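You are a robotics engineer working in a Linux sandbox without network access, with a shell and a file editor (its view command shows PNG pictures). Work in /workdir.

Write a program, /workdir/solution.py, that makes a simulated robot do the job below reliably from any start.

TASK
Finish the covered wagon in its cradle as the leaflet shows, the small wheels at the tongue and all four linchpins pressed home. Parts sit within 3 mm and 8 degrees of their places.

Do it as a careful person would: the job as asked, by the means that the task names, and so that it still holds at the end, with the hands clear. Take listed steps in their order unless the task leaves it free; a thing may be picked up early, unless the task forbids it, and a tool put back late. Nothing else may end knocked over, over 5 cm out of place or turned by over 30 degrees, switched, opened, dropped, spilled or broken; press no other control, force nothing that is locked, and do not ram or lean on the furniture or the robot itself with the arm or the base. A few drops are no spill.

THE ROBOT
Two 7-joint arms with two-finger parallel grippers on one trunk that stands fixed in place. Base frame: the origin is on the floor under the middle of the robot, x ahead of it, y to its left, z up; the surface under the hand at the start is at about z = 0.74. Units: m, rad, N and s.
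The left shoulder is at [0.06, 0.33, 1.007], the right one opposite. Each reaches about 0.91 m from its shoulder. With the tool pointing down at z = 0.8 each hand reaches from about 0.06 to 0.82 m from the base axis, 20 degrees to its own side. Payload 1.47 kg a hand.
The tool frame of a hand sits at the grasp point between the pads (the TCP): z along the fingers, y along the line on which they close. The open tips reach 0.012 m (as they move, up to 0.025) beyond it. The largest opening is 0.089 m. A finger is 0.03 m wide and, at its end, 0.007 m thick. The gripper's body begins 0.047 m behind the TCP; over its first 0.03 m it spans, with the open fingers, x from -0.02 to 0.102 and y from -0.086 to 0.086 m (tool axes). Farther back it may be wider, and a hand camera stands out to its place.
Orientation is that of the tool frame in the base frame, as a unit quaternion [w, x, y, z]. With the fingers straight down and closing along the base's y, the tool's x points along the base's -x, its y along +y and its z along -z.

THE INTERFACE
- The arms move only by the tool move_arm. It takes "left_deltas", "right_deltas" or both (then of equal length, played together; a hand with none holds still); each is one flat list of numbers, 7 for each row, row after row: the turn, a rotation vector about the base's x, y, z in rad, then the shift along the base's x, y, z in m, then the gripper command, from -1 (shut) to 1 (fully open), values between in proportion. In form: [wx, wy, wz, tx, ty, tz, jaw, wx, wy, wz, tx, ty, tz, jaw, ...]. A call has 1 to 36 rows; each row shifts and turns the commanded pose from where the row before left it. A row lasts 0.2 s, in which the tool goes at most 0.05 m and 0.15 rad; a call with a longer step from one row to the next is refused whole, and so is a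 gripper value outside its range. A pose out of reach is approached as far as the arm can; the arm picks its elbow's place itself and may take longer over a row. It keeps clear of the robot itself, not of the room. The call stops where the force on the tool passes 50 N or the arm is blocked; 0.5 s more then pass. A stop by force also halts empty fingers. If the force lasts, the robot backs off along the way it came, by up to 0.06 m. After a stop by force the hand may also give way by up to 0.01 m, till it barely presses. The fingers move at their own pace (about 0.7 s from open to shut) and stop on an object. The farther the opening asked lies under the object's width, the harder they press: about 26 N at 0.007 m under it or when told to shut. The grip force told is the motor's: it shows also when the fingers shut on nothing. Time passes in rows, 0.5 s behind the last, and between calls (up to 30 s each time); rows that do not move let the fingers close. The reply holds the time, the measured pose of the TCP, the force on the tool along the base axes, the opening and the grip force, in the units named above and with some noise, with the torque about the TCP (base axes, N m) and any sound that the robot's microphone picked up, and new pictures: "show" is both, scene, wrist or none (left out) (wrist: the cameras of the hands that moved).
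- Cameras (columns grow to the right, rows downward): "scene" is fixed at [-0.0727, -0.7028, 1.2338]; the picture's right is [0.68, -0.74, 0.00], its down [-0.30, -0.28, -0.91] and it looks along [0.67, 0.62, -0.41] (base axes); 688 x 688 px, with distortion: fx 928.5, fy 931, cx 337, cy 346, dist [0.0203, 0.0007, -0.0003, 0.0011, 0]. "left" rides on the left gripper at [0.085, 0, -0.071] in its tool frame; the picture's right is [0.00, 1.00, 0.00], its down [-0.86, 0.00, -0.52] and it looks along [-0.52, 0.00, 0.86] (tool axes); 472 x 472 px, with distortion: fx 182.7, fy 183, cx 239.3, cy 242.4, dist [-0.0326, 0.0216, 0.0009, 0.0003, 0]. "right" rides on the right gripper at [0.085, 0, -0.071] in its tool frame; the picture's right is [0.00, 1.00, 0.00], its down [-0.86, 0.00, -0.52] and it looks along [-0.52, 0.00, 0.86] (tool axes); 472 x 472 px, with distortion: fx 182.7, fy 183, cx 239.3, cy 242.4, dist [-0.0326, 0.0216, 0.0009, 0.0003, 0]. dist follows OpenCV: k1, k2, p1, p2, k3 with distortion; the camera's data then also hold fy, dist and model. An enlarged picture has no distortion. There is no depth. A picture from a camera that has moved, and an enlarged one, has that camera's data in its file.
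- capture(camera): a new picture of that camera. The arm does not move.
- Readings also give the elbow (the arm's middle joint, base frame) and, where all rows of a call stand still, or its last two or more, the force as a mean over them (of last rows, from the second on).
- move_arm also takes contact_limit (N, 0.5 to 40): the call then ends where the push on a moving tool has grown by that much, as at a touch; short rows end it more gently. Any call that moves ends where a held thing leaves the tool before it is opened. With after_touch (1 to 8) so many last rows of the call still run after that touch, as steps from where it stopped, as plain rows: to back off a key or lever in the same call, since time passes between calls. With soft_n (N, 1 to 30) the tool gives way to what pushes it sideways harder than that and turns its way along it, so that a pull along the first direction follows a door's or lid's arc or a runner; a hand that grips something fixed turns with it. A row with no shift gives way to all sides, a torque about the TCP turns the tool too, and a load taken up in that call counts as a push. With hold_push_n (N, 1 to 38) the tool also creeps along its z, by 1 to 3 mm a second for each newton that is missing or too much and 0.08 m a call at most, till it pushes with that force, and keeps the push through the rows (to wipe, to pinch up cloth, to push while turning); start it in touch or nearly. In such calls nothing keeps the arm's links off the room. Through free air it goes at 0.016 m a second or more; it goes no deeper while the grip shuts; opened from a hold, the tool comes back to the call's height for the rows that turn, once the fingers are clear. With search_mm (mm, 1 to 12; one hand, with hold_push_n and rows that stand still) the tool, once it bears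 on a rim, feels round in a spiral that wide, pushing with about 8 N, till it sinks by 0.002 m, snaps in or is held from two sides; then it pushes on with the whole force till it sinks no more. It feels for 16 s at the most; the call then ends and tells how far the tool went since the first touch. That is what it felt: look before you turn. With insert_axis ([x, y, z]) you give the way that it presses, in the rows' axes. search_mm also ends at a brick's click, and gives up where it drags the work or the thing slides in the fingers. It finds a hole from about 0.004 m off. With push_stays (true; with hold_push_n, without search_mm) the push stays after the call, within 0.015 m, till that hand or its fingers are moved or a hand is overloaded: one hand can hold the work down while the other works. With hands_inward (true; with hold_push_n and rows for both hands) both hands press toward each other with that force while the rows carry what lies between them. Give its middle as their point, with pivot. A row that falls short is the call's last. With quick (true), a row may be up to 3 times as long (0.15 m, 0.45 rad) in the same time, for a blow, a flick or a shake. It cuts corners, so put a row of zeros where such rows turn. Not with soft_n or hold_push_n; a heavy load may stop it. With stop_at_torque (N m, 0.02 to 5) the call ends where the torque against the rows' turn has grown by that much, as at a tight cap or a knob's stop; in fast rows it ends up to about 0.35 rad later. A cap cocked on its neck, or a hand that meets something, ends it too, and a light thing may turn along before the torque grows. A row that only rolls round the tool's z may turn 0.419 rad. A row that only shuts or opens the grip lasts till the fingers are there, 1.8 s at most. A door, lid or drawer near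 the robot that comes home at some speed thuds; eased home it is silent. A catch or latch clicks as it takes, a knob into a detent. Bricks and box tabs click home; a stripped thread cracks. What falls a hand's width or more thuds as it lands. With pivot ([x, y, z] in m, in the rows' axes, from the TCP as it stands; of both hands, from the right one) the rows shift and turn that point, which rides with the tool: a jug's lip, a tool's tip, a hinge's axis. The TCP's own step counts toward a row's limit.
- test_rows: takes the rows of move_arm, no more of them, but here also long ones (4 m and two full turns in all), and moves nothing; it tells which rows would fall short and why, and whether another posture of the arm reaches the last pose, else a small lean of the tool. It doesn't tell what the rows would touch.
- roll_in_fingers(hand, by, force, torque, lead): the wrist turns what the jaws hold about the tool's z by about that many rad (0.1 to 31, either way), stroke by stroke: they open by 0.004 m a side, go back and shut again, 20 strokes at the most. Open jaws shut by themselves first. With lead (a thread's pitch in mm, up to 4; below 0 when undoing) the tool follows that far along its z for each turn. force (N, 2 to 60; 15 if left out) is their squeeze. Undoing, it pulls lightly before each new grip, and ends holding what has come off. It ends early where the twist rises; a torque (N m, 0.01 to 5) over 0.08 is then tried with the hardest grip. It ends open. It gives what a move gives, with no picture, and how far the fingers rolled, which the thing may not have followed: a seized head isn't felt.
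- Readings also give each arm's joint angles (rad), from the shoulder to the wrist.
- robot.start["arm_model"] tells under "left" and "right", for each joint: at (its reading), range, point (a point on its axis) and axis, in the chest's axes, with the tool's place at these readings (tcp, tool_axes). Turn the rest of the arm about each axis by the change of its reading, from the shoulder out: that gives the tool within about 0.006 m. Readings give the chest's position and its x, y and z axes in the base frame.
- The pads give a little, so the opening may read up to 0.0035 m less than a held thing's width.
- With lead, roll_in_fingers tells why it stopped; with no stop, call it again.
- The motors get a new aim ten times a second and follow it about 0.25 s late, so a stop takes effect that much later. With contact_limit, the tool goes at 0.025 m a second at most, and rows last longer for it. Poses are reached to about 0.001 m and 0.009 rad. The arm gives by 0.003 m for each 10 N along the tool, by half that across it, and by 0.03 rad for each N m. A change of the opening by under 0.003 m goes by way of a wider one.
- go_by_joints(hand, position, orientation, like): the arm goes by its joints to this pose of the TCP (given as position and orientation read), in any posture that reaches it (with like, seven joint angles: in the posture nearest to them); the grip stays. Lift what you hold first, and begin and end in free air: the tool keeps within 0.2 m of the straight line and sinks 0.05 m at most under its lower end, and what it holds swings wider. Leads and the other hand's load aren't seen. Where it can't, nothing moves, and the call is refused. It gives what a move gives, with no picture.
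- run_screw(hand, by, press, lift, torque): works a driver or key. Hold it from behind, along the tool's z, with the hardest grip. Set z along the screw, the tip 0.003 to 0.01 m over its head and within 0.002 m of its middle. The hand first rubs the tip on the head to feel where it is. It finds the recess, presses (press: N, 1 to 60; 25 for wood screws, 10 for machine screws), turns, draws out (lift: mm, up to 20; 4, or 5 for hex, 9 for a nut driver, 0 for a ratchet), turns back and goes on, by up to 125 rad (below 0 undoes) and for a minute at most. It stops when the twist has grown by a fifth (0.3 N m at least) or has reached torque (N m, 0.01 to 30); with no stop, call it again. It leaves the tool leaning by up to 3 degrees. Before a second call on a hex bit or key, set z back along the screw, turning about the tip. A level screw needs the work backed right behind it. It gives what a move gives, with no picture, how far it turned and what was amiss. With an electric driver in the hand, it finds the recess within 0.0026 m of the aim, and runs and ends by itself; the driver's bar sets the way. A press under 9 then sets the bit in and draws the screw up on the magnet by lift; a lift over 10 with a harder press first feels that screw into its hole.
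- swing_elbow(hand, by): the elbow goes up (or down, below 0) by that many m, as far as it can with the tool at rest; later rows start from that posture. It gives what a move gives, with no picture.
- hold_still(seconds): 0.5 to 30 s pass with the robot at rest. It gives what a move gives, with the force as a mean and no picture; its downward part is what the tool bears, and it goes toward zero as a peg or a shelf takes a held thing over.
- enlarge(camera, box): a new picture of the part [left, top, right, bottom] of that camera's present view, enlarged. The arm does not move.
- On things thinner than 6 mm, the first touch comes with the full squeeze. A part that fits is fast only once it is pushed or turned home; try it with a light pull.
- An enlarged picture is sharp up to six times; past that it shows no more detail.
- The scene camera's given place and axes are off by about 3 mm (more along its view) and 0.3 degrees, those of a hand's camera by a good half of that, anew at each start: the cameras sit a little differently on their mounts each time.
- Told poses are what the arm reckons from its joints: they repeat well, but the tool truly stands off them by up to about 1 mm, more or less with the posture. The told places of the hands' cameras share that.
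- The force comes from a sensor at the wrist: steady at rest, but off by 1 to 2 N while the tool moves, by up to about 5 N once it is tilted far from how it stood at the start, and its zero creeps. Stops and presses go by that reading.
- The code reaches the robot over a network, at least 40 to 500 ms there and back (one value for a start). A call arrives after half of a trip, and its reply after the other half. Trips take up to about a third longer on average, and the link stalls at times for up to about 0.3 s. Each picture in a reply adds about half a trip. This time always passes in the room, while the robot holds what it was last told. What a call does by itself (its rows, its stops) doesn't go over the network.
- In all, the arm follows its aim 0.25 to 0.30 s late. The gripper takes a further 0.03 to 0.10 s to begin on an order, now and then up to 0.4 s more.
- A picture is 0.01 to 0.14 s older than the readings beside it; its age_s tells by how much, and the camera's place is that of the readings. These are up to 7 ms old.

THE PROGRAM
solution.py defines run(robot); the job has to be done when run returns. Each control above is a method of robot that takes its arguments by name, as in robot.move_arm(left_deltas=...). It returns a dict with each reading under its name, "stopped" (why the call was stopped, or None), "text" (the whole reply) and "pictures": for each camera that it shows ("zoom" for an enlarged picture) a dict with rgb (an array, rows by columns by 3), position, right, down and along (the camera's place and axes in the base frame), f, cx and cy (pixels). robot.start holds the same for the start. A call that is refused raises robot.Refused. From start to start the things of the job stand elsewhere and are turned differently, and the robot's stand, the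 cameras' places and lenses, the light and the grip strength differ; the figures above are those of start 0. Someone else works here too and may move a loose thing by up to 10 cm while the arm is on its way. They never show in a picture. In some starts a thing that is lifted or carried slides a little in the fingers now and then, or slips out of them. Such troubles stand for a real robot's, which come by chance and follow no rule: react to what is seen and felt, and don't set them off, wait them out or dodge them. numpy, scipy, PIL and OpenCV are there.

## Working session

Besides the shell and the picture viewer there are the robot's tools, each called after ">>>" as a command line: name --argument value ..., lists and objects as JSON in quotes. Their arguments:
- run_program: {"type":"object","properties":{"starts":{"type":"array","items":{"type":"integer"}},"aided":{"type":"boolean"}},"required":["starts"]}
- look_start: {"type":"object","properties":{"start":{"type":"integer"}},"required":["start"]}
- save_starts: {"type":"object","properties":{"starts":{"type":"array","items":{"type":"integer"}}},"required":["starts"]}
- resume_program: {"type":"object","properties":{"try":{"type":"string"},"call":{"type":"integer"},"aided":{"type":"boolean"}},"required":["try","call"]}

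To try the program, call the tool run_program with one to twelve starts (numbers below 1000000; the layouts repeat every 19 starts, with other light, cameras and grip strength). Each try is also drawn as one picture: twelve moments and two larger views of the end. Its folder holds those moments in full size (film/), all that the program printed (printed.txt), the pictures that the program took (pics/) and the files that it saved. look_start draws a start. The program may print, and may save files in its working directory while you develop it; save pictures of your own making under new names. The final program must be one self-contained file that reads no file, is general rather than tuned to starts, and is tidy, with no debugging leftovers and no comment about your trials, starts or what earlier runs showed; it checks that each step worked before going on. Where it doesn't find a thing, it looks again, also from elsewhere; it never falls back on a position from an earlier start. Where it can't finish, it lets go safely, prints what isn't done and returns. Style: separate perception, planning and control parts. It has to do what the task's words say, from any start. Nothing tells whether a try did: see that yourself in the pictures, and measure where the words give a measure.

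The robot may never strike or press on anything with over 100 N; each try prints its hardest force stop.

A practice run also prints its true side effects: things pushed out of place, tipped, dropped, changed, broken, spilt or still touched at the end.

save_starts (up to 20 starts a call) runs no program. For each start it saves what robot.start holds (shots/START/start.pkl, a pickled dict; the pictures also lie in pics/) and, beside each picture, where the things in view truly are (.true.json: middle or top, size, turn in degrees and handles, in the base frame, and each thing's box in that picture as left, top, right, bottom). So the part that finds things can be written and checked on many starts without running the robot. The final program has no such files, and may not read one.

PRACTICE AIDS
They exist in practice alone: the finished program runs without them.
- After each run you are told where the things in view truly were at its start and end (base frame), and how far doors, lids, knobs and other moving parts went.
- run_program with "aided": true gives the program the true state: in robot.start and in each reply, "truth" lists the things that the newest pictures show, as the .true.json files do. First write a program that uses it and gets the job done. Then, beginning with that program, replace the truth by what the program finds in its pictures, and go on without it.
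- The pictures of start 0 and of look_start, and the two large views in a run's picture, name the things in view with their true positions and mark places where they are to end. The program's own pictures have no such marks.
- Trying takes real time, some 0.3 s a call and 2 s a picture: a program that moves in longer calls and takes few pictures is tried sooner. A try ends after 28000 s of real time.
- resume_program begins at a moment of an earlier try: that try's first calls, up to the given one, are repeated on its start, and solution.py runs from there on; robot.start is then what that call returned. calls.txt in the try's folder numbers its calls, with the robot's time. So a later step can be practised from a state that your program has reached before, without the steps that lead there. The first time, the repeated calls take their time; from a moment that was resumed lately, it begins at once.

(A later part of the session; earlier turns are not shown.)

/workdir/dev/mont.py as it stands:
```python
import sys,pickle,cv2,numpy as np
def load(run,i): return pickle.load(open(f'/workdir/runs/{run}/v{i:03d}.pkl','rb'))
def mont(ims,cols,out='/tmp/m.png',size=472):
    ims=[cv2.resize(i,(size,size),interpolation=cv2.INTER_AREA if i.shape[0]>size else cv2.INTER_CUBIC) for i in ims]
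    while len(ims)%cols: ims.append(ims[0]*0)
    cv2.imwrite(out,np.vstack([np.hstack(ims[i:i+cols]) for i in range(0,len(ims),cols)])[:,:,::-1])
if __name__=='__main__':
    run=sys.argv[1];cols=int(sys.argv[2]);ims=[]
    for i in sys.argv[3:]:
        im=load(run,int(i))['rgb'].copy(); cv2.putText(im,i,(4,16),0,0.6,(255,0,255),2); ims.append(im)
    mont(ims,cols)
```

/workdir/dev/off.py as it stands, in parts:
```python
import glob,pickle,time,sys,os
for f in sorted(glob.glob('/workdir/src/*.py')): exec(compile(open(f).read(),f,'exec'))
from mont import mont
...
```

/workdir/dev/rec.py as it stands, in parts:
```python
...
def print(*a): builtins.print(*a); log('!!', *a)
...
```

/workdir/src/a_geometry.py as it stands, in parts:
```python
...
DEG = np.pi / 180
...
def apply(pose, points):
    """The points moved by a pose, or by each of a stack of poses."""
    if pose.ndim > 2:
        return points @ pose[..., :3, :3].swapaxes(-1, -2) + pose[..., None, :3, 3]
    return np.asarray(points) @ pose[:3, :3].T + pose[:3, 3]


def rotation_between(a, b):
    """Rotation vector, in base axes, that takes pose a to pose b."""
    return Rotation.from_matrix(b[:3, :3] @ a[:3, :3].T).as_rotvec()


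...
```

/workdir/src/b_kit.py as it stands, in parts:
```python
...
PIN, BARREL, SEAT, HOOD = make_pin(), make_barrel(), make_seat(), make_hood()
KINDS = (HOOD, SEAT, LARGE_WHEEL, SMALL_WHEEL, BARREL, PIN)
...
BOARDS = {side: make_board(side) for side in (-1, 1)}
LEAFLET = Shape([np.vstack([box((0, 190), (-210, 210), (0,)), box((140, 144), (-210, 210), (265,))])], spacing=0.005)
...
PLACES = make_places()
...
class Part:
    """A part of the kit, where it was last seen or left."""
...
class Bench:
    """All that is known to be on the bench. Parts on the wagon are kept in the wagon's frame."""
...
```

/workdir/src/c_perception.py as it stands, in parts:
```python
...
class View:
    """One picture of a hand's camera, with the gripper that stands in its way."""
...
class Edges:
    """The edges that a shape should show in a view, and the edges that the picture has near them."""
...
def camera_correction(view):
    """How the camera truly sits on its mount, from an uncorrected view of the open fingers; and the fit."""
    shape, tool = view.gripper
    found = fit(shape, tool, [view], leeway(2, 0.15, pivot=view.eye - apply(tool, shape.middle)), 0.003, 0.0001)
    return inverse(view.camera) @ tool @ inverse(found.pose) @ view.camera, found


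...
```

```bash
cd /workdir; cat src/d_planning.py; cat dev/rec.py; cat dev/build.sh; cat dev/show.py
```

```text
# ======================================================================================
# Planning
# ======================================================================================

CARRY = TABLE + 0.06       # the hand and its load travel above this height
STEEPEST = 70 * DEG        # lean of the tool from straight down
STEEPEST_CANT = 24 * DEG   # slope of the line on which the fingers close
EYE = np.array([0.085, 0, -0.071])      # about where the camera rides on the tool
PICK_GAP, RELEASE_GAP = 0.005, 0.002      # from each pad to the part
LEAD = 0.003               # a part waits this far before its hole or peg
DROPS = (0.0015, 0.005, 0.01)      # a part is let go as low over the bench as the fingers allow
DOWN = frame(np.diag([-1, 1, -1]))


def looking(position, heading=0.0, lean=0.0):
    """Tool pose with the fingers down, or leaning ahead, and the camera looking along the heading."""
    return shift(position) @ turn(heading * EZ) @ turn(-lean * EY) @ DOWN


def withdrawn(tools, length):
    """Tool poses drawn back from what the fingers enclose: as nearly upward as the pads' plane allows."""
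    closing = tools[..., :3, 1]
    poses = tools.copy()
    poses[..., :3, 3] += length * unit(EZ - closing * closing[..., 2:])
    return poses


@functools.lru_cache(maxsize=256)
def gripper_points(opening):
    """Points on the edges of the fingers and knuckles, and on the rest of the gripper."""
    solids = hand_solids(opening)
    fingers, knuckles = Shape(finger_solids(opening), spacing=0.004), Shape(solids[:2], spacing=0.008)
    return np.vstack([fingers.points, fingers.corners, knuckles.points]), cloud(solids[2:], 0.018)


def outline(opening, grasp=None):
    """Points on the gripper and on what it holds, in the tool's frame."""
    load = [apply(grasp.held[0], grasp.kind.points)] if grasp else []
    return np.vstack([*gripper_points(round(opening, 3)), *load])


class Relief:
    """Height of the things on the bench. What stays over it can come and go straight from above."""

    CELL = 0.0005

    def __init__(self, cradle, things):
        self.origin = cradle[:2, 3] + (-0.35, -0.7)
        self.heights = np.full((1600, 2800), TABLE, np.float32)
        self.sides = cradle[1, 3] + np.array(BENCH[1])
        first, last = ((self.sides - self.origin[1]) / self.CELL).astype(int)
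        self.heights[:, :first] = self.heights[:, last:] = 2 * TABLE
        self.grown = {}
        for shape, pose in things:
            for corners, planes in zip(shape.solids, shape.planes):
                self._draw(apply(pose, corners), planes @ inverse(pose))

    def _draw(self, corners, planes):
        cells = (corners[:, :2] - self.origin) / self.CELL
        low = np.clip(cells.min(0), 0, self.heights.shape).astype(int)
        high = np.clip(cells.max(0) + 2, 0, self.heights.shape).astype(int)
        if (high <= low).any():
            return
        inside = np.zeros(high - low, np.uint8)
        cv2.fillConvexPoly(inside, cv2.convexHull(np.round(cells - low).astype(np.int32)[:, ::-1].copy()), 1)
        x, y = (self.origin[k] + np.arange(low[k], high[k]) * self.CELL for k in (0, 1))
        top = np.full(inside.shape, corners[:, 2].max())
        for a, b, c, d in planes[planes[:, 2] > 0.1]:
            top = np.minimum(top, -(a * x[:, None] + b * y + d) / c)
        patch = self.heights[low[0]:high[0], low[1]:high[1]]
        np.maximum(patch, top, out=patch, where=inside > 0)

    def height(self, points, margin):
        """The greatest height within the margin of each point."""
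        if margin not in self.grown:
            step = max(1, int(margin / self.CELL / 5))
            coarse = cv2.dilate(self.heights, np.ones((step, step), np.uint8))[::step, ::step]
            size = 2 * round(margin / self.CELL / step) + 1
            disc = cv2.getStructuringElement(cv2.MORPH_ELLIPSE, (size, size))
            self.grown[margin] = cv2.dilate(np.ascontiguousarray(coarse), disc), step * self.CELL
        heights, cell = self.grown[margin]
        i, j = (np.clip((points[..., k] - self.origin[k]) / cell + 0.5, 0, heights.shape[k] - 1).astype(int)
                for k in (0, 1))
        return heights[i, j]

    def clearance(self, points, margin):
        """How far each set of points could sink before it comes within the margin of something."""
        return (points[..., 2] - self.height(points, margin)).min(-1)

    def over(self, start, goal, points):
        """Poses that take the points up, over all that lies between, and down to the goal."""
        path = np.array([blend(start, goal, part) for part in np.linspace(0, 1, 15)])
        top = (path[:, 2, 3] + np.clip(0.006 - self.clearance(apply(path, points), 0.006), 0, 0.2)).max()
        return [shift((top - pose[2, 3]) * EZ) @ pose for pose in (start, goal)] + [goal]

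    def in_sight(self, eyes, point):
        """Which of the eyes see the point over the things."""
        rays = point + unit(eyes - point)[:, None] * np.linspace(0.008, 0.09, 40)[:, None]
        return self.clearance(rays, 0) > 0

    def flat_spots(self, cradle, radius):
        """Points where there is level ground all round."""
        x, y = np.meshgrid(np.arange(-0.18, 0.13, 0.01), np.arange(-0.48, 0.49, 0.01))
        spots = apply(cradle, np.c_[x.ravel(), y.ravel(), 0 * x.ravel()])
        rim = lathe([(r * radius / MM, 0) for r in (0.4, 0.7, 1)], sides=16)
        heights = self.height(spots[:, None] + rim, 0.01)
        spots[:, 2] = heights.max(1)
        level = np.abs(self.height(spots[:, None] + rim, 0) - spots[:, 2:]).max(1) < 0.001
        return spots[level & (spots[:, 2] < TABLE + BOARD_THICKNESS + 0.001) & (np.abs(y.ravel()) > 0.1)]

    def raised(self, pose, points):
        """The pose lifted to where the points are free to travel."""
        placed = apply(pose, points)
        rise = max(0, CARRY - placed[:, 2].min(), min(0.2, 0.025 - self.clearance(placed, 0.02)))
        return shift(rise * EZ) @ pose


class Arm:
    """Kinematics of one arm, for many postures at once."""

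    TWISTS = (0.0, -0.8, 0.8)      # settings of the spare third joint

    def __init__(self, start, name):
        model = start["arm_model"][name]
        chest = frame(np.transpose(start["chest axes"]), start["chest position"])
        self.rest, self.limits = np.array(model["at"]), np.array(model["range"])
        self.points = apply(chest, model["point"])
        self.axes = unit(model["axis"] @ chest[:3, :3].T)
        self.tool = chest @ frame(Rotation.from_matrix(np.transpose(model["tool_axes"])).as_matrix(), model["tcp"])
        self.screws = np.zeros((7, 4, 4))
        for screw, point, axis in zip(self.screws, self.points, self.axes):
            screw[:3, :3], screw[:3, 3] = np.cross(np.eye(3), axis), np.cross(point, axis)

    def chain(self, joints):
        """Tool poses, and a point and the direction of each joint's axis."""
        pose = np.tile(np.eye(4), (len(joints), 1, 1))
        points, axes = [], []
        for point, axis, screw, by in zip(self.points, self.axes, self.screws, (joints - self.rest).T):
            points.append(pose[:, :3, :3] @ point + pose[:, :3, 3])
            axes.append(pose[:, :3, :3] @ axis)
            by = by[:, None, None]
            pose = pose @ (np.eye(4) + np.sin(by) * screw + (1 - np.cos(by)) * (screw @ screw))
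        return pose @ self.tool, np.stack(points, 1), np.stack(axes, 1)

    def seeds(self, poses, twist):
        ahead = poses[:, :3, 3] - 0.25 * poses[:, :3, 2] - self.points[0]
        joints = np.tile([0, 0.1, twist, 1.6, 0, 1.3, 0], (len(poses), 1))
        joints[:, 0] = np.arctan2(ahead[:, 1], ahead[:, 0]) * self.axes[0, 2] - twist
        return joints

    def solve(self, poses, joints):
        """Joints that reach the poses, found from the given ones, and whether they do."""
        joints = joints.copy()
        for _ in range(25):
            tool, points, axes = self.chain(joints)
            error = np.hstack([(poses - tool)[:, :3, 3], 0.25 * (poses - tool)[:, :3, 2]])
            if np.abs(error).max() < 1e-5:
                break
            rates = np.dstack([np.cross(axes, tool[:, None, :3, 3] - points),
                               0.25 * np.cross(axes, tool[:, None, :3, 2])])
            rates[:, (2, 6)] = 0
            step = np.linalg.solve(rates @ rates.swapaxes(1, 2) + 2e-4 * np.eye(7), rates @ error[..., None])[..., 0]
            joints += step / np.maximum(1, 2.5 * np.abs(step).max(1, keepdims=True))
        now, wanted = tool[:, :3, 0], poses[:, :3, 0]
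        joints[:, 6] += np.arctan2((np.cross(now, wanted) * axes[:, 6]).sum(1), (now * wanted).sum(1))
        joints[:, 6] = (joints[:, 6] + np.pi) % (2 * np.pi) - np.pi
        return joints, np.abs(error).max(1) < 0.001

    def strain(self, joints):
        """A cost that grows toward the joints' limits and toward postures that move badly."""
        tool, points, axes = self.chain(joints)
        rates = np.dstack([np.cross(axes, tool[:, None, :3, 3] - points), 0.25 * axes])
        agility = np.linalg.svd(rates, compute_uv=False)[:, -1]
        room = np.minimum(joints - self.limits[:, 0], self.limits[:, 1] - joints).min(1)
        cost = 3 * np.maximum(0, 0.6 - room) + 30 * np.maximum(0, 0.08 - agility) + 0.3 * np.abs(joints[:, 2])
        return np.where((room > 0.12) & (agility > 0.026), cost, np.inf)

    def links(self, joints):
        """Points along the forearm, from the elbow to the wrist, and then down the tool."""
        tool, points, _ = self.chain(joints)
        forearm = np.linspace(points[:, 3], points[:, 5], 6, axis=1)
        return np.hstack([forearm, apply(tool, np.array([[0, 0, -0.2], [0, 0, -0.1], [0.04, 0, -0.04]]))])


class Space:
    """What one arm may do among the things on the bench and beside the other, resting arm."""

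    def __init__(self, arm, relief, other_links):
        self.arm, self.relief, self.other_links = arm, relief, other_links

    def room(self, joints):
        """How much the arm's links have to spare in each posture."""
        links = self.arm.links(joints)
        forearm = links[:, :6]
        beside = np.minimum(forearm[..., 1] - self.relief.sides[0], self.relief.sides[1] - forearm[..., 1])
        return np.min([self.relief.clearance(forearm, 0.07) - 0.075,
                       (beside - np.linspace(0.125, 0.08, 6)).min(1),
                       np.linalg.norm(links[:, 5:, :2] - self.arm.points[0, :2], axis=2).min(1) - 0.17,
                       np.linalg.norm(links[:, :, None] - self.other_links, axis=3).min((1, 2)) - 0.17], axis=0)

    def postures(self, poses, rises=0.0):
        """The best joints for each pose raised by its rise, such that the arm can also sink to it; and their cost."""
        count = len(self.arm.TWISTS)
        above = poses.copy()
        above[:, 2, 3] += rises
        joints = np.vstack([self.arm.seeds(poses, twist) for twist in self.arm.TWISTS])
        cost = np.zeros(len(joints))
        for level in (poses, above):
            joints, reached = self.arm.solve(np.tile(level, (count, 1, 1)), joints)
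            room = self.room(joints)
            cost = np.maximum(cost, np.where(reached & (room > 0), self.arm.strain(joints), np.inf)
                              + 20 * np.maximum(0, 0.03 - room))
        best = cost.reshape(count, -1).argmin(0) * len(poses) + np.arange(len(poses))
        return joints[best], cost[best]

    def can_glide(self, joints, start, *goals):
        """Whether the arm can pass at ease from its posture through some near poses."""
        if distance(start[:3, 3], goals[0][:3, 3]) > 0.15 or np.linalg.norm(rotation_between(start, goals[0])) > 0.5:
            return False
        ends, reached = self.arm.solve(np.array(goals), np.tile(joints, (len(goals), 1)))
        return bool(reached.all() and np.abs(ends - joints).max() < 1 and self.room(ends).min() > 0
                    and self.arm.strain(ends).max() < self.postures(goals[-1][None], Planner.RISE)[1][0] + 0.7)

    def route(self, start, goal, points):
        """Postures to pass through, the goal last, that keep the arm and the points on its tool clear."""
        def spare(postures):
            path = np.vstack([np.linspace(a, b, 16) for a, b in zip(postures, postures[1:])])
            clear = self.relief.clearance(apply(self.arm.chain(path)[0], points), 0.012) - 0.012
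            return np.minimum(clear, self.room(path) + 0.015)

        routes = [[start, goal]]
        middle = (start + goal) / 2
        for rise, back in ((0.05, 0), (0.12, 0.05), (0.2, 0.12)):
            poses = shift((-back, 0, rise)) @ self.arm.chain(np.array([start, middle, goal]))[0]
            (first, between, last), reached = self.arm.solve(poses, np.array([start, middle, goal]))
            if reached.all():
                routes += [[start, between, goal], [start, first, between, last, goal]]
        for postures in routes:
            spares = spare(postures)
            if spares.min() >= min(0, spares[0], spares[-1]) - 0.002:
                return postures[1:]
        return None


class Grasps:
    """Ways to hold a kind of part: its poses in the tool's frame, its widths there, and their costs."""

    SIDES = np.array([0, -4, 4, -7, 7, -9, 9, -10.5, 10.5, -12, 12, -13.5, 13.5]) * MM
    DEPTHS = np.array([3, 4.5, 6.5, 9, 13]) * MM

    def __init__(self, kind, held, widths, costs, groups):
        """The grasps of one group differ only by a small shift."""
        self.kind, self.held, self.widths, self.costs, self.groups = kind, held, widths, costs, groups

    def __getitem__(self, index):
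        return Grasps(self.kind, self.held[index], self.widths[index], self.costs[index], self.groups[index])

    @classmethod
    def single(cls, kind, held, width):
        return cls(kind, held[None], np.array([width]), np.zeros(1), np.zeros(1, int))

    @classmethod
    @functools.lru_cache(maxsize=None)
    def every(cls, kind):
        sides = cls.SIDES if kind.is_round else cls.SIDES[[0, 3, 4]]
        offsets = np.array([(side, 0, -depth) for side in sides for depth in cls.DEPTHS])
        signs = (1,) if kind.is_round else (1, -1)
        rows = []
        ways = itertools.product(kind.grips, signs, np.arange(0, 360, 7.5) * DEG)
        for group, ((axis, width, contact), sign, pitch) in enumerate(ways):
            tip, centre = fingertip(width), contact.mean(0)
            ahead = np.roll(axis, 1)
            held = turn(pitch * EY) @ frame([ahead, sign * axis, np.cross(ahead, sign * axis)]) @ shift(-centre)
            held = np.array([shift(offset + tip * EZ) @ held for offset in offsets])
            points = apply(held, contact)
            inside = np.minimum(0.014 - np.abs(points[..., 0]), tip - 0.0014 - points[..., 2])
            cover = ramp(inside, -0.0005, 0.0005).mean(1)
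            costs = (6 * (1 - cover) + 2 * ramp(inside, 0.005, 0).mean(1) + 30 * np.abs(offsets[:, 0])
                     + 60 * np.linalg.norm(np.cross(centre - kind.shape.middle, axis)))
< truncated lines 282-302 >
...n(side * pitch * EY) @ facing @ shift(-0.007 * EZ))
        count = len(held)
        return cls(kind, np.array(held), np.full(count, width), np.zeros(count), np.arange(count))


class Move:
    """A carry of a part by one hand: to the wagon, where it is let go short of home, or to a perch on the bench."""

    def __init__(self, cost, part, hand, grasp, pick):
        self.cost, self.part, self.hand, self.grasp, self.pick = cost, part, hand, grasp, pick
        self.short, self.perch = 0.0, None


def cheapest(moves):
    return min((move for move in moves if move and np.isfinite(move.cost)), key=lambda move: move.cost, default=None)


class Planner:
    """Chooses grasps that serve both where a part lies and where it has to go."""

    TIERS = ((0.004, 0.003, 0), (0.0025, 0.002, 1), (0.0012, 0.0012, 3))      # room beside, room below, cost
    RISE = 0.06

    def __init__(self, bench, relief, spaces):
        """The relief leaves the part out. The spaces are those of the hands, in the order of preference."""
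        self.bench, self.relief, self.spaces = bench, relief, spaces

    def _crowding(self, tools, width, gap):
        """The cost of the narrowness round the gripper at each tool pose."""
        fingers, rest = gripper_points(round(width + 2 * gap, 3))
        tips = np.vstack([*finger_solids(width), *finger_solids(width + 2 * gap)])
        fingers = np.vstack([fingers, tips])
        costs = np.full(len(tools), np.inf)
        passed = np.flatnonzero(self.relief.clearance(apply(tools, tips), 0.0012) > 0.0012)
        for chunk in np.array_split(passed, len(passed) // 2000 + 1):
            chunk = chunk[self.relief.clearance(apply(tools[chunk], rest), 0.012) > 0.005]
            placed = apply(tools[chunk], fingers)
            for beside, below, cost in self.TIERS:
                clear = self.relief.clearance(placed, beside) > below
                costs[chunk[clear]] = cost
                chunk, placed = chunk[~clear], placed[~clear]
        return costs

    def options(self, grasps, pose, gap=PICK_GAP, entry=None):
        """For each hand, the cost and the best tool pose of each grasp on a part in this pose.

        The entry is the shift from this pose to where the part starts onto the wagon.
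        """
        count = len(grasps.kind.twins)
        tools = ((pose @ grasps.kind.twins)[None] @ inverse(grasps.held)[:, None]).reshape(-1, 4, 4)
        lean, cant = np.arccos(np.clip(-tools[:, 2, 2], -1, 1)), np.arcsin(np.minimum(1, np.abs(tools[:, 2, 1])))
        allowed = (lean < STEEPEST) & (cant < STEEPEST_CANT)
        costs = np.where(allowed, 2 * lean ** 2 + 5 * cant, np.inf)
        for width in np.unique(grasps.widths):
            chosen = np.flatnonzero(allowed & (np.repeat(grasps.widths, count) == width))
            crowding = self._crowding(tools[chosen], width, gap)
            canted = cant[chosen] > 3 * DEG
            crowding[canted] = np.maximum(crowding[canted], self._crowding(withdrawn(tools[chosen[canted]], 0.02), width, gap))
            if entry is not None and np.hypot(*entry[:2]) > 0.003:
                crowding = np.maximum(crowding, self._crowding(shift(entry) @ tools[chosen], width, gap))
            costs[chosen] += crowding
        chosen = np.flatnonzero(np.isfinite(costs))
        groups = (grasps.groups[:, None] * count + np.arange(count)).ravel()[chosen]
        _, first, member = np.unique(groups, return_index=True, return_inverse=True)
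        samples = tools[chosen[first]]
        results = {}
        for rank, (hand, space) in enumerate(self.spaces.items()):
            total = costs.copy()
            if len(chosen):
                extra = space.postures(samples, self.RISE)[1] + 0.3 * rank
                if entry is not None:
                    extra += 1.5 * ~self.relief.in_sight(apply(samples, EYE[None])[:, 0], pose[:3, 3] + entry)
                total[chosen] += extra[member]
            best = total.reshape(-1, count).argmin(1) + count * np.arange(len(grasps.held))
            results[hand] = total[best], tools[best]
        return results

    def nearest(self, grasp, pose, tool, gap):
        """The tool pose for a single grasp on a part in this pose that is turned least from a given one.

        None if it is turned much or too crowded.
        """
        tools = pose @ grasp.kind.twins @ inverse(grasp.held[0])
        cosines = (np.einsum("nij,ij->n", tools[:, :3, :3], tool[:3, :3]) - 1) / 2
        best = tools[cosines.argmax()]
        usable = cosines.max() > np.cos(20 * DEG) and np.isfinite(self._crowding(best[None], grasp.widths[0], gap)[0])
        return best if usable else None

    def onto(self, grasps, place, short):
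        """The options for putting the part on the wagon."""
        entry = -self.bench.wagon[:3, :3] @ place.way * (place.stroke - short + LEAD)
        return self.options(grasps, self.bench.wagon @ place.before(short), RELEASE_GAP, entry)

    def push(self, place, short):
        """The best way to push a part home; its pick is the tool pose at the end of the push."""
        pushes = Grasps.pushing(place.kind)
        entry = -self.bench.wagon[:3, :3] @ place.way * (short + LEAD)
        options = self.options(pushes, self.bench.wagon @ place.pose, 0, entry)
        return self._carry(None, pushes, options, options)

    def _carry(self, part, grasps, starts, ends):
        """The cheapest move between two sets of options, or None."""
        moves = []
        for hand in self.spaces if len(grasps.held) else ():
            costs = grasps.costs + starts[hand][0] + ends[hand][0]
            best = costs.argmin()
            moves.append(Move(costs[best], part, hand, grasps[[best]], starts[hand][1][best]))
        return cheapest(moves)

    @staticmethod
    def _usable(grasps, options):
        """The grasps that some hand can use, with their options."""
        usable = np.flatnonzero(np.isfinite([costs for costs, _ in options.values()]).any(0))
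        return grasps[usable], {hand: (costs[usable], tools[usable]) for hand, (costs, tools) in options.items()}

    def direct(self, part, place):
        """The best move of the part to its place, or None."""
        every = Grasps.every(part.kind)
        grasps, starts = self._usable(every, self.options(every, part.pose))
        moves = []
        for extra, short in enumerate(place.shorts if len(grasps.held) else ()):
            move = self._carry(part, grasps, starts, self.onto(grasps, place, short))
            if move:
                move.cost, move.short = move.cost + 2 * extra, short
                moves.append(move)
        return cheapest(moves)

    def perches(self, kind, near, drop, ups):
        """Poses in which a part could be let go, this high over some free spots near a point."""
        spots, cradle = [], self.bench.cradle
        home = (near + (0.5, 0, TABLE)) / 2
        for room in (0.03, 0.015, 0.005):
            for spot in sorted(self.relief.flat_spots(cradle, kind.shape.radius + room), key=lambda s: distance(s, home)):
                if len(spots) < 3 and all(distance(spot, other) > 0.12 for other in spots):
                    spots.append(spot)
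        poses = []
        for spot, up, heading in itertools.product(spots, ups, np.arange(0, 360, 45) * DEG):
            pose = kind.resting(up, spot + drop * EZ, heading)
            if all(distance(pose[:3, 3], other[:3, 3]) > 0.09 or kind.twist(pose, other) > 0.1 for other in poses):
                poses.append(pose)
        return poses

    def detour(self, part, place):
        """The best move to a perch from which the part can go to its place, or None."""
        every = Grasps.every(part.kind)
        first, starts = self._usable(every, self.options(every, part.pose))
        second, ends = self._usable(every, self.onto(every, place, place.shorts[-1]))
        moves = []
        for drop in DROPS if len(first.held) and len(second.held) else ():
            for pose in self.perches(part.kind, part.centre, drop, part.kind.steady):
                move = self._carry(part, first, starts, self.options(first, pose, RELEASE_GAP))
                onward = move and self._carry(part, second, self.options(second, shift(-drop * EZ) @ pose), ends)
                if onward:
                    move.cost, move.perch = move.cost + onward.cost, pose
                    moves.append(move)
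            if moves:
                break
        return cheapest(moves)

    def set_down(self, hand, grasp, part):
        """The tool pose in which to let go of a held part: where it came from, or else on some free spot."""
        kind = part.kind
        choices = itertools.chain([[shift(0.0005 * EZ) @ part.pose]],
                                  (self.perches(kind, part.centre, drop, ups)
                                   for ups in (kind.steady, kind.rests) for drop in DROPS))
        for poses in choices:
            options = [self.options(grasp, pose, RELEASE_GAP)[hand] for pose in poses]
            costs, tools = min(options, key=lambda option: option[0][0], default=([np.inf], None))
            if np.isfinite(costs[0]):
                return tools[0]
        return None


# ---- development only: records every view and logs the steps ----
import pickle, time, inspect, traceback, builtins
np.set_printoptions(precision=1, suppress=True, linewidth=200, floatmode='fixed')
_log = open('log.txt', 'w', buffering=1); _t0 = time.time(); _G = dict(n=0, calls=0, truth={})
def log(*a): builtins.print(*a, file=_log)
def print(*a): builtins.print(*a); log('!!', *a)
def _d6(a, b, c=np.zeros(3), R=np.eye(3)):
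    return str(R.T @ (apply(a, c) - apply(b, c)) * 1000) + str(R.T @ rotation_between(b, a) / DEG)
def _desc(T): return f"lean{angle(-T[:3,2],EZ)/DEG*np.sign(T[2,0]+1e-9):.0f} cant{np.arcsin(T[2,1])/DEG:.0f} cam{np.arctan2(T[1,0],T[0,0])/DEG:.0f}"
_view_init = View.__init__
def _recording(self, picture, correction, tool, opening, white):
    self.number = _G['n']; _G['n'] += 1
    pickle.dump(dict(picture=picture, offset=correction, tool=tool, opening=opening, white=white, by=[f.function for f in inspect.stack(0)[2:6]]), open(f"v{self.number:03d}.pkl", "wb"))
    _view_init(self, picture, correction, tool, opening, white)
View.__init__ = _recording
def _state(b):
    return dict(wagon=b.wagon, furniture=[([LEAFLET, BOARDS[-1], BOARDS[1]].index(s), p) for s, p in b.furniture], loose=[(KINDS.index(p.kind), p.pose) for p in b.loose], mounted={PLACES.index(k): v for k, v in b.mounted.items()})
def _wrap(name, after, owner=None):
    f = getattr(owner, name) if owner else globals()[name]
    def g(*a, **k):
        r = f(*a, **k); after(r, *a, **k); return r
    setattr(owner, name, g) if owner else globals().__setitem__(name, g)
_cases = []
def _case(**k): _cases.append(k); pickle.dump(_cases, open('cases.pkl', 'wb'))
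def _ns(views): return [v.number for v in views]
def _rel(p): return (p - _G['bench'].cradle[:3, 3]) * 1000
def a(r, bench, ground, views):
    _case(f='parts', bench=_state(bench), views=_ns(views), out=[(KINDS.index(p.kind), p.pose) for p in r])
    log('PARTS', _ns(views)[0], _ns(views)[-1], *[f"{p.kind.name[:2]}{_rel(p.centre).round().astype(int)}t{angle(p.pose[:3,2],EZ)/DEG:.0f}" for p in r])
_wrap('find_parts', a)
def a(r, self, spot, *known): _G['merit'] = r[1]
_wrap('examine', a, PartSearch)
def a(r, part, bench, ground, views):
    _case(f='again', bench=_state(bench), part=bench.loose.index(part), views=_ns(views), out=r)
    log('  again', _ns(views), f"m{_G['merit']:.2f}", None if r is None else _d6(r, part.pose, part.kind.shape.middle) + f' low{(part.kind.lowest(r)-TABLE)*1e3:.1f} tw{part.kind.twist(r,part.pose)/DEG:.0f}')
_wrap('find_again', a)
def a(r, bench, views, screens=()):
    _case(f='body', bench=_state(bench), views=_ns(views), screens=[([k.shape for k in KINDS].index(s), p) for s, p in screens], out=r.pose)
    log('  body', _ns(views), f's{r.support:.2f} L{r.length*1e3:.0f}', _d6(r.pose, _G['C'], 0.06 * EZ))
_wrap('find_body', a)
def a(r, kind, held, view):
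    T = view.gripper[1]; _case(f='held', kind=KINDS.index(kind), held=held, views=[view.number], out=r.pose)
    log('  held', view.number, f's{r.support:.2f} L{r.length*1e3:.0f}', _d6(r.pose, T @ held, kind.shape.middle, T[:3, :3]))
_wrap('find_held', a)
def a(r, bench, place, short, views):
    _case(f='mounted', bench=_state(bench), place=PLACES.index(place), short=short, views=_ns(views), out=r.pose)
    log('  mounted', _ns(views), f's{r.support:.2f} L{r.length*1e3:.0f}', _d6(r.pose, bench.wagon @ place.pose, place.kind.shape.middle))
_wrap('find_mounted', a)
def a(r, view): log('calib', view.number, f's{r[1].support:.2f}', _d6(r[0], np.eye(4)))
_wrap('camera_correction', a)
def a(r, self, hands, bench): _G['bench'] = bench; _G['C'] = bench.cradle; log('cradle', bench.cradle[:3, 3] * 1000)
_wrap('__init__', a, Pilot)
def a(m, self, place):
    log(f"{place.name} [call {_G['calls']}, {time.time()-_t0:.0f}s] {m.hand.name} c{m.cost:.1f} short{m.short*1e3:.0f} {'PERCH ' if m.perch is not None else ''}{_desc(m.pick)} held", apply(m.grasp.held[0], m.part.kind.shape.middle) * 1000, 'at', _rel(m.part.centre))
_wrap('choose', a, Assembler)
_follow = Hand.follow
def follow(self, *poses, **k):
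    try: _follow(self, *poses, **k)
    finally:
        f = inspect.currentframe().f_back
        if f.f_code.co_name in ('feed', 'push_home') and 'zero' in f.f_locals and k.get('rest') == 3:
            L = f.f_locals; F = self.force - L['zero']; p = -F @ L['way']
            _log.write(f" {(L['goal']-self.pose)[:3,3]@L['way']*1e3:.1f}:{p:.1f}/{np.linalg.norm(F+p*L['way']):.1f}" + ('SNAP' if self.snapped else ''))
        elif self.snapped: log('  snap in', f.f_code.co_name)
Hand.follow = follow
def a(r, self, hand, place, goal, way, short): log('', r, _desc(goal), 'off', (hand.pose - goal)[:3, 3] * 1000)
_wrap('feed', a, Assembler)
_run = run
def run(robot):
    class Counting:
        def __getattr__(s, n):
            v = getattr(robot, n)
            if n in ('start', 'Refused'): return v
            def g(**k):
                _G['calls'] += 1; r = v(**k)
                if r.get('stopped'): log('  STOP', _G['calls'], n, r['stopped'])
                for line in r['text'].split('\n'):
                    if 'heard' in line and 'snap' not in line: log('  ', _G['calls'], line)
                return r
            return g
    try: _run(Counting())
    except BaseException: log(traceback.format_exc()); builtins.print(traceback.format_exc()[-400:])
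    log('END', _G['calls'], round(time.time() - _t0))
#!/bin/bash
cd /workdir
cat src/*.py "$@" > solution.py
python3 -m py_compile solution.py
import sys,pickle,cv2,numpy as np
from mont import mont
run=sys.argv[1];cols=int(sys.argv[2]);size=int(sys.argv[3]);ims=[]
for i in sys.argv[4:]:
    im=pickle.load(open(f'/workdir/runs/{run}/v{int(i):03d}.pkl','rb'))['picture']['rgb'].copy(); cv2.putText(im,i,(4,22),0,0.8,(255,0,255),2); ims.append(im)
mont(ims,cols,size=size)
```

```bash
cd /workdir; sed -n 278,306p src/d_planning.py; cd dev; python3 show.py 010_start5 4 400 34 36 55 57 62 64 56 58 59 60 61 20
```

```text
            inside = np.minimum(0.014 - np.abs(points[..., 0]), tip - 0.0014 - points[..., 2])
            cover = ramp(inside, -0.0005, 0.0005).mean(1)
            costs = (6 * (1 - cover) + 2 * ramp(inside, 0.005, 0).mean(1) + 30 * np.abs(offsets[:, 0])
                     + 60 * np.linalg.norm(np.cross(centre - kind.shape.middle, axis)))
            x, y, z = np.moveaxis(apply(held, kind.points), 2, 0)
            pinched = (np.abs(y) > width / 2 + 0.001) & (np.abs(x) < 0.0175) & (z < tip + 0.0015)
            fits = (cover > 0.4) & (z.min(1) > -0.04) & ~pinched.any(1)
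            rows += [(pose, width, cost, group) for pose, cost in zip(held[fits], costs[fits])]
        return cls(kind, *(np.array(column) for column in zip(*rows)))

    @classmethod
    def pushing(cls, kind):
        """Ways to push a part home: the shut fingertips on a pin's head, or a finger on either side of a hub."""
        held = []
        if kind is PIN:
            width = 0.0
            for pitch in np.arange(-3, 4) * 7.5 * DEG:
                tip = fingertip(width) + 0.0042 * abs(np.sin(pitch))
                held.append(shift(tip * EZ) @ turn(pitch * EY) @ DOWN @ turn(np.pi / 2 * EZ) @ shift(-0.027 * EZ))
        else:
            width = 0.016
            for side, (pitch, depth) in itertools.product((-1, 1), ((0, 0.006), (15 * DEG, 0), (30 * DEG, 0))):
                facing = frame([side * EZ, side * EX, EY])
                corner = (-side * 0.016, 0, fingertip(width) - depth)
                held.append(shift(corner) @ turn(side * pitch * EY) @ facing @ shift(-0.007 * EZ))
        count = len(held)
        return cls(kind, np.array(held), np.full(count, width), np.zeros(count), np.arange(count))
```

View /tmp/m.png

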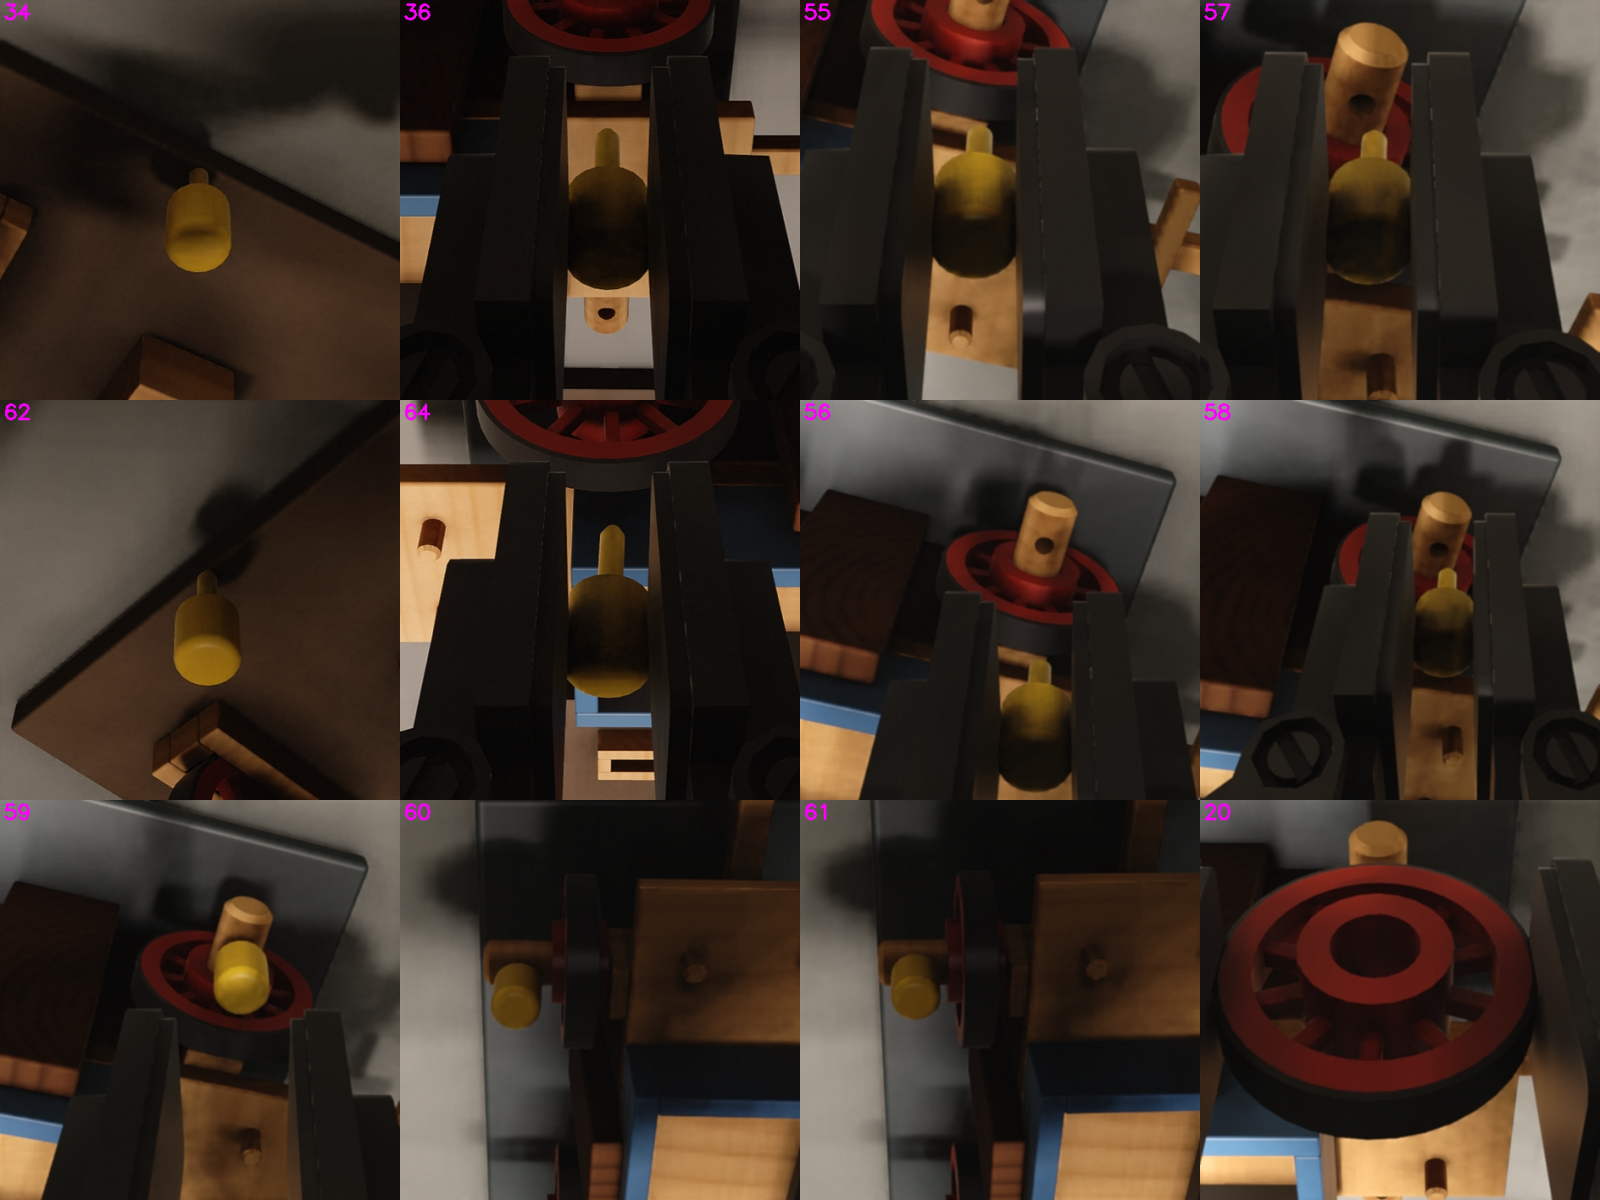

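```bash
cd /workdir/dev; cat mont.py; cat > ro.py <<'EOF'
"""helpers on recorded runs (rec.py)"""
import sys,pickle,cv2,numpy as np,glob
src=''.join(open(f).read() for f in sorted(glob.glob('/workdir/src/*.py')))
exec(compile(src,'sol','exec'))
from mont import mont
np.set_printoptions(precision=2, suppress=True, linewidth=200)
def rawv(run,n): return pickle.load(open(f'/workdir/runs/{run}/v{n:03d}.pkl','rb'))
def V(run,n):
    r=rawv(run,n); v=View(r['picture'],r['offset'],r['tool'],r['opening'],r['white']); v.raw=r['picture']['rgb']; v.number=n; return v
def cases(run): return pickle.load(open(f'/workdir/runs/{run}/cases.pkl','rb'))
def B(s):
    b=Bench(s['wagon']); b.furniture=[([LEAFLET,BOARDS[-1],BOARDS[1]][i],p) for i,p in s['furniture']]
    b.loose=[Part(KINDS[i],p) for i,p in s['loose']]; b.mounted={PLACES[i]:p for i,p in s['mounted'].items()}; return b
def over(v,items,size=None,gain=1.0,screens=()):
    im=np.clip(v.raw.astype(float)*gain,0,255).astype(np.uint8).copy(); k=1
    if size: k=size/len(im); im=cv2.resize(im,(size,size),interpolation=cv2.INTER_CUBIC)
    for shape,pose,col in items:
        e=Edges(shape,pose,v,screens,0)
        for p in e.pixels: cv2.circle(im,tuple(np.round(((p+0.5)*k-0.5)*16).astype(int)),14,col,-1,cv2.LINE_AA,4)
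    cv2.putText(im,str(v.number),(4,22),0,0.8,(255,0,255),2)
    return im
def d6(a,b,c=np.zeros(3),R=np.eye(3)):
    return str(R.T @ (apply(a, c) - apply(b, c)) * 1000) + str(R.T @ rotation_between(b, a) / DEG)
EOF
cat > t1.py <<'EOF'
from ro import *
run='010_start5'; ims=[]
for c in cases(run):
    if c['f']=='held' and KINDS[c['kind']] is PIN:
        v=V(run,c['views'][0]); T=v.gripper[1]
        print(v.number, v.raw.shape, v.focal, c['held'][:3,3]*1e3)
        ims.append(over(v,[(PIN.shape,T@c['held'],(0,255,0)),(PIN.shape,c['out'],(255,0,0)),(v.gripper[0],T,(0,200,255))],800,1.8))
mont(ims,2,size=800)
EOF
python3 t1.py
```

```text
import sys,pickle,cv2,numpy as np
def load(run,i): return pickle.load(open(f'/workdir/runs/{run}/v{i:03d}.pkl','rb'))
def mont(ims,cols,out='/tmp/m.png',size=472):
    ims=[cv2.resize(i,(size,size),interpolation=cv2.INTER_AREA if i.shape[0]>size else cv2.INTER_CUBIC) for i in ims]
    while len(ims)%cols: ims.append(ims[0]*0)
    cv2.imwrite(out,np.vstack([np.hstack(ims[i:i+cols]) for i in range(0,len(ims),cols)])[:,:,::-1])
if __name__=='__main__':
    run=sys.argv[1];cols=int(sys.argv[2]);ims=[]
    for i in sys.argv[3:]:
        im=load(run,int(i))['rgb'].copy(); cv2.putText(im,i,(4,16),0,0.6,(255,0,255),2); ims.append(im)
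    mont(ims,cols)
36 (472, 472, 3) 1098.0 [-11.8   0.   41.9]
55 (472, 472, 3) 1098.0 [-15.03   0.    41.01]
57 (472, 472, 3) 1099.2 [-15.94  -0.45  44.05]
64 (472, 472, 3) 1098.0 [-9.68  0.   41.55]
```

View /tmp/m.png

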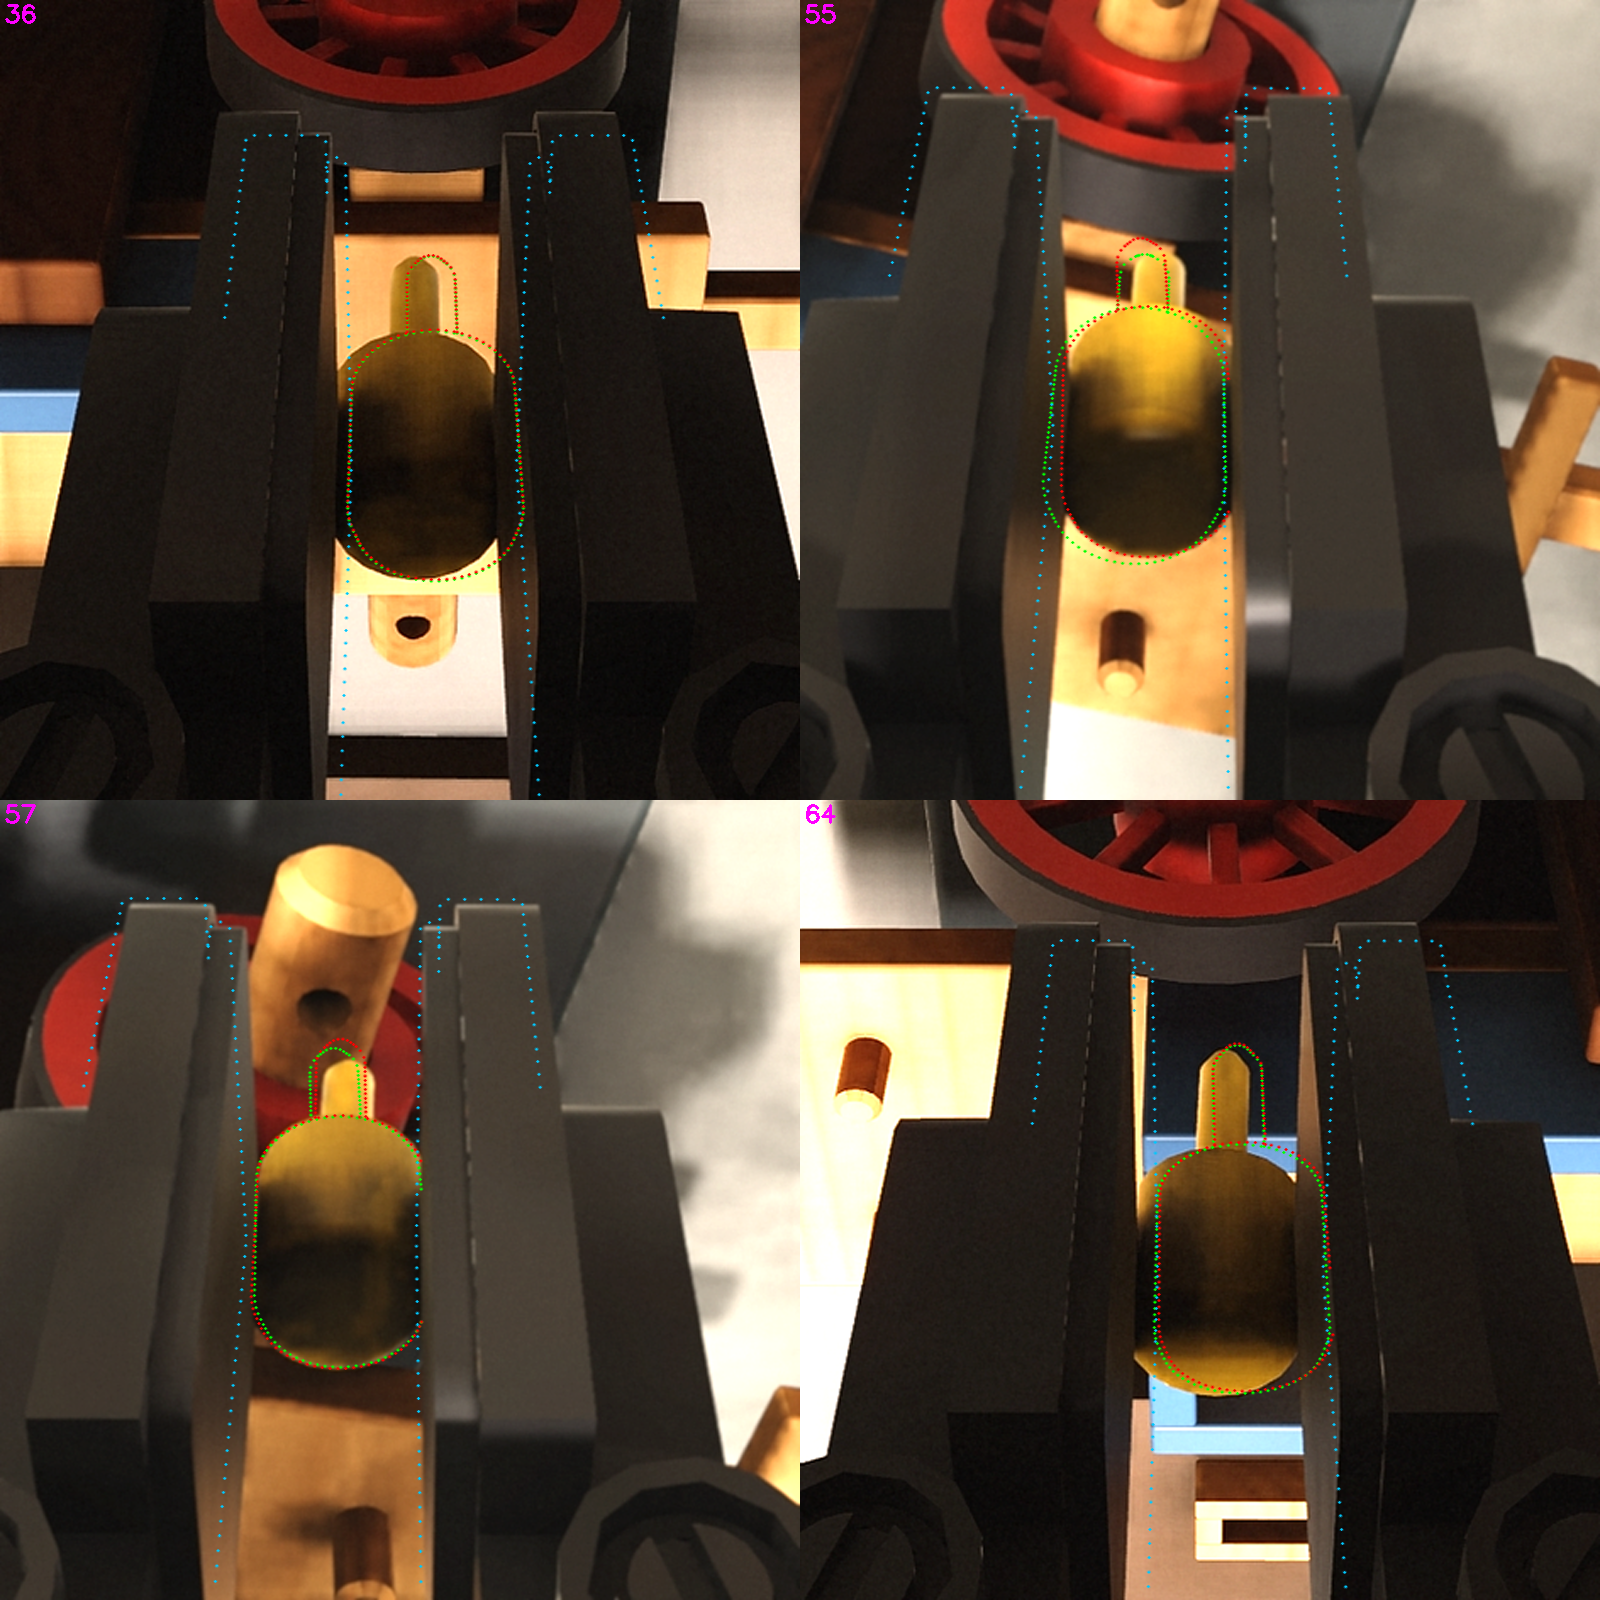

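```bash
cd /workdir/dev; cat > t1.py <<'EOF'
from ro import *
run='010_start5'; ims=[]
for n in (0,2):
    v=V(run,n); T=v.gripper[1]
    cor,f=camera_correction(v)
    print(n,v.raw.shape,v.focal,rawv(run,n)['opening'],d6(cor,np.eye(4)),f.support,f.length)
    ims.append(over(v,[(v.gripper[0],T,(0,200,255)),(v.gripper[0],f.pose,(255,0,0))],800,1.5))
for n in (34,53):
    v=V(run,n); T=v.gripper[1]
    print(n,v.raw.shape,v.focal,rawv(run,n)['opening'],d6(rawv(run,n)['offset'],np.eye(4)))
for n in (4,14):
    v=V(run,n); T=v.gripper[1]
    print(n,v.raw.shape,v.focal,rawv(run,n)['opening'],d6(rawv(run,n)['offset'],np.eye(4)))
    ims.append(over(v,[(v.gripper[0],T,(0,200,255))],800,1.5))
mont(ims,2,size=800)
EOF
python3 t1.py
```

```text
0 (472, 472, 3) 384.2 0.0888 [-1.3  -0.22 -1.39][-0.01 -0.01  0.05] 0.8125689148657238 0.09991614579759231
2 (472, 472, 3) 384.2 0.0888 [3.9  0.45 2.25][ 0.01  0.05 -0.03] 0.789955472570459 0.08456657477683147
34 (472, 472, 3) 1102.7 0.0888 [-1.3  -0.22 -1.39][-0.01 -0.01  0.05]
53 (472, 472, 3) 1101.5 0.0883 [3.9  0.45 2.25][ 0.01  0.05 -0.03]
4 (472, 472, 3) 343.5 0.0888 [-1.3  -0.22 -1.39][-0.01 -0.01  0.05]
14 (472, 472, 3) 343.5 0.0888 [3.9  0.45 2.25][ 0.01  0.05 -0.03]
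```

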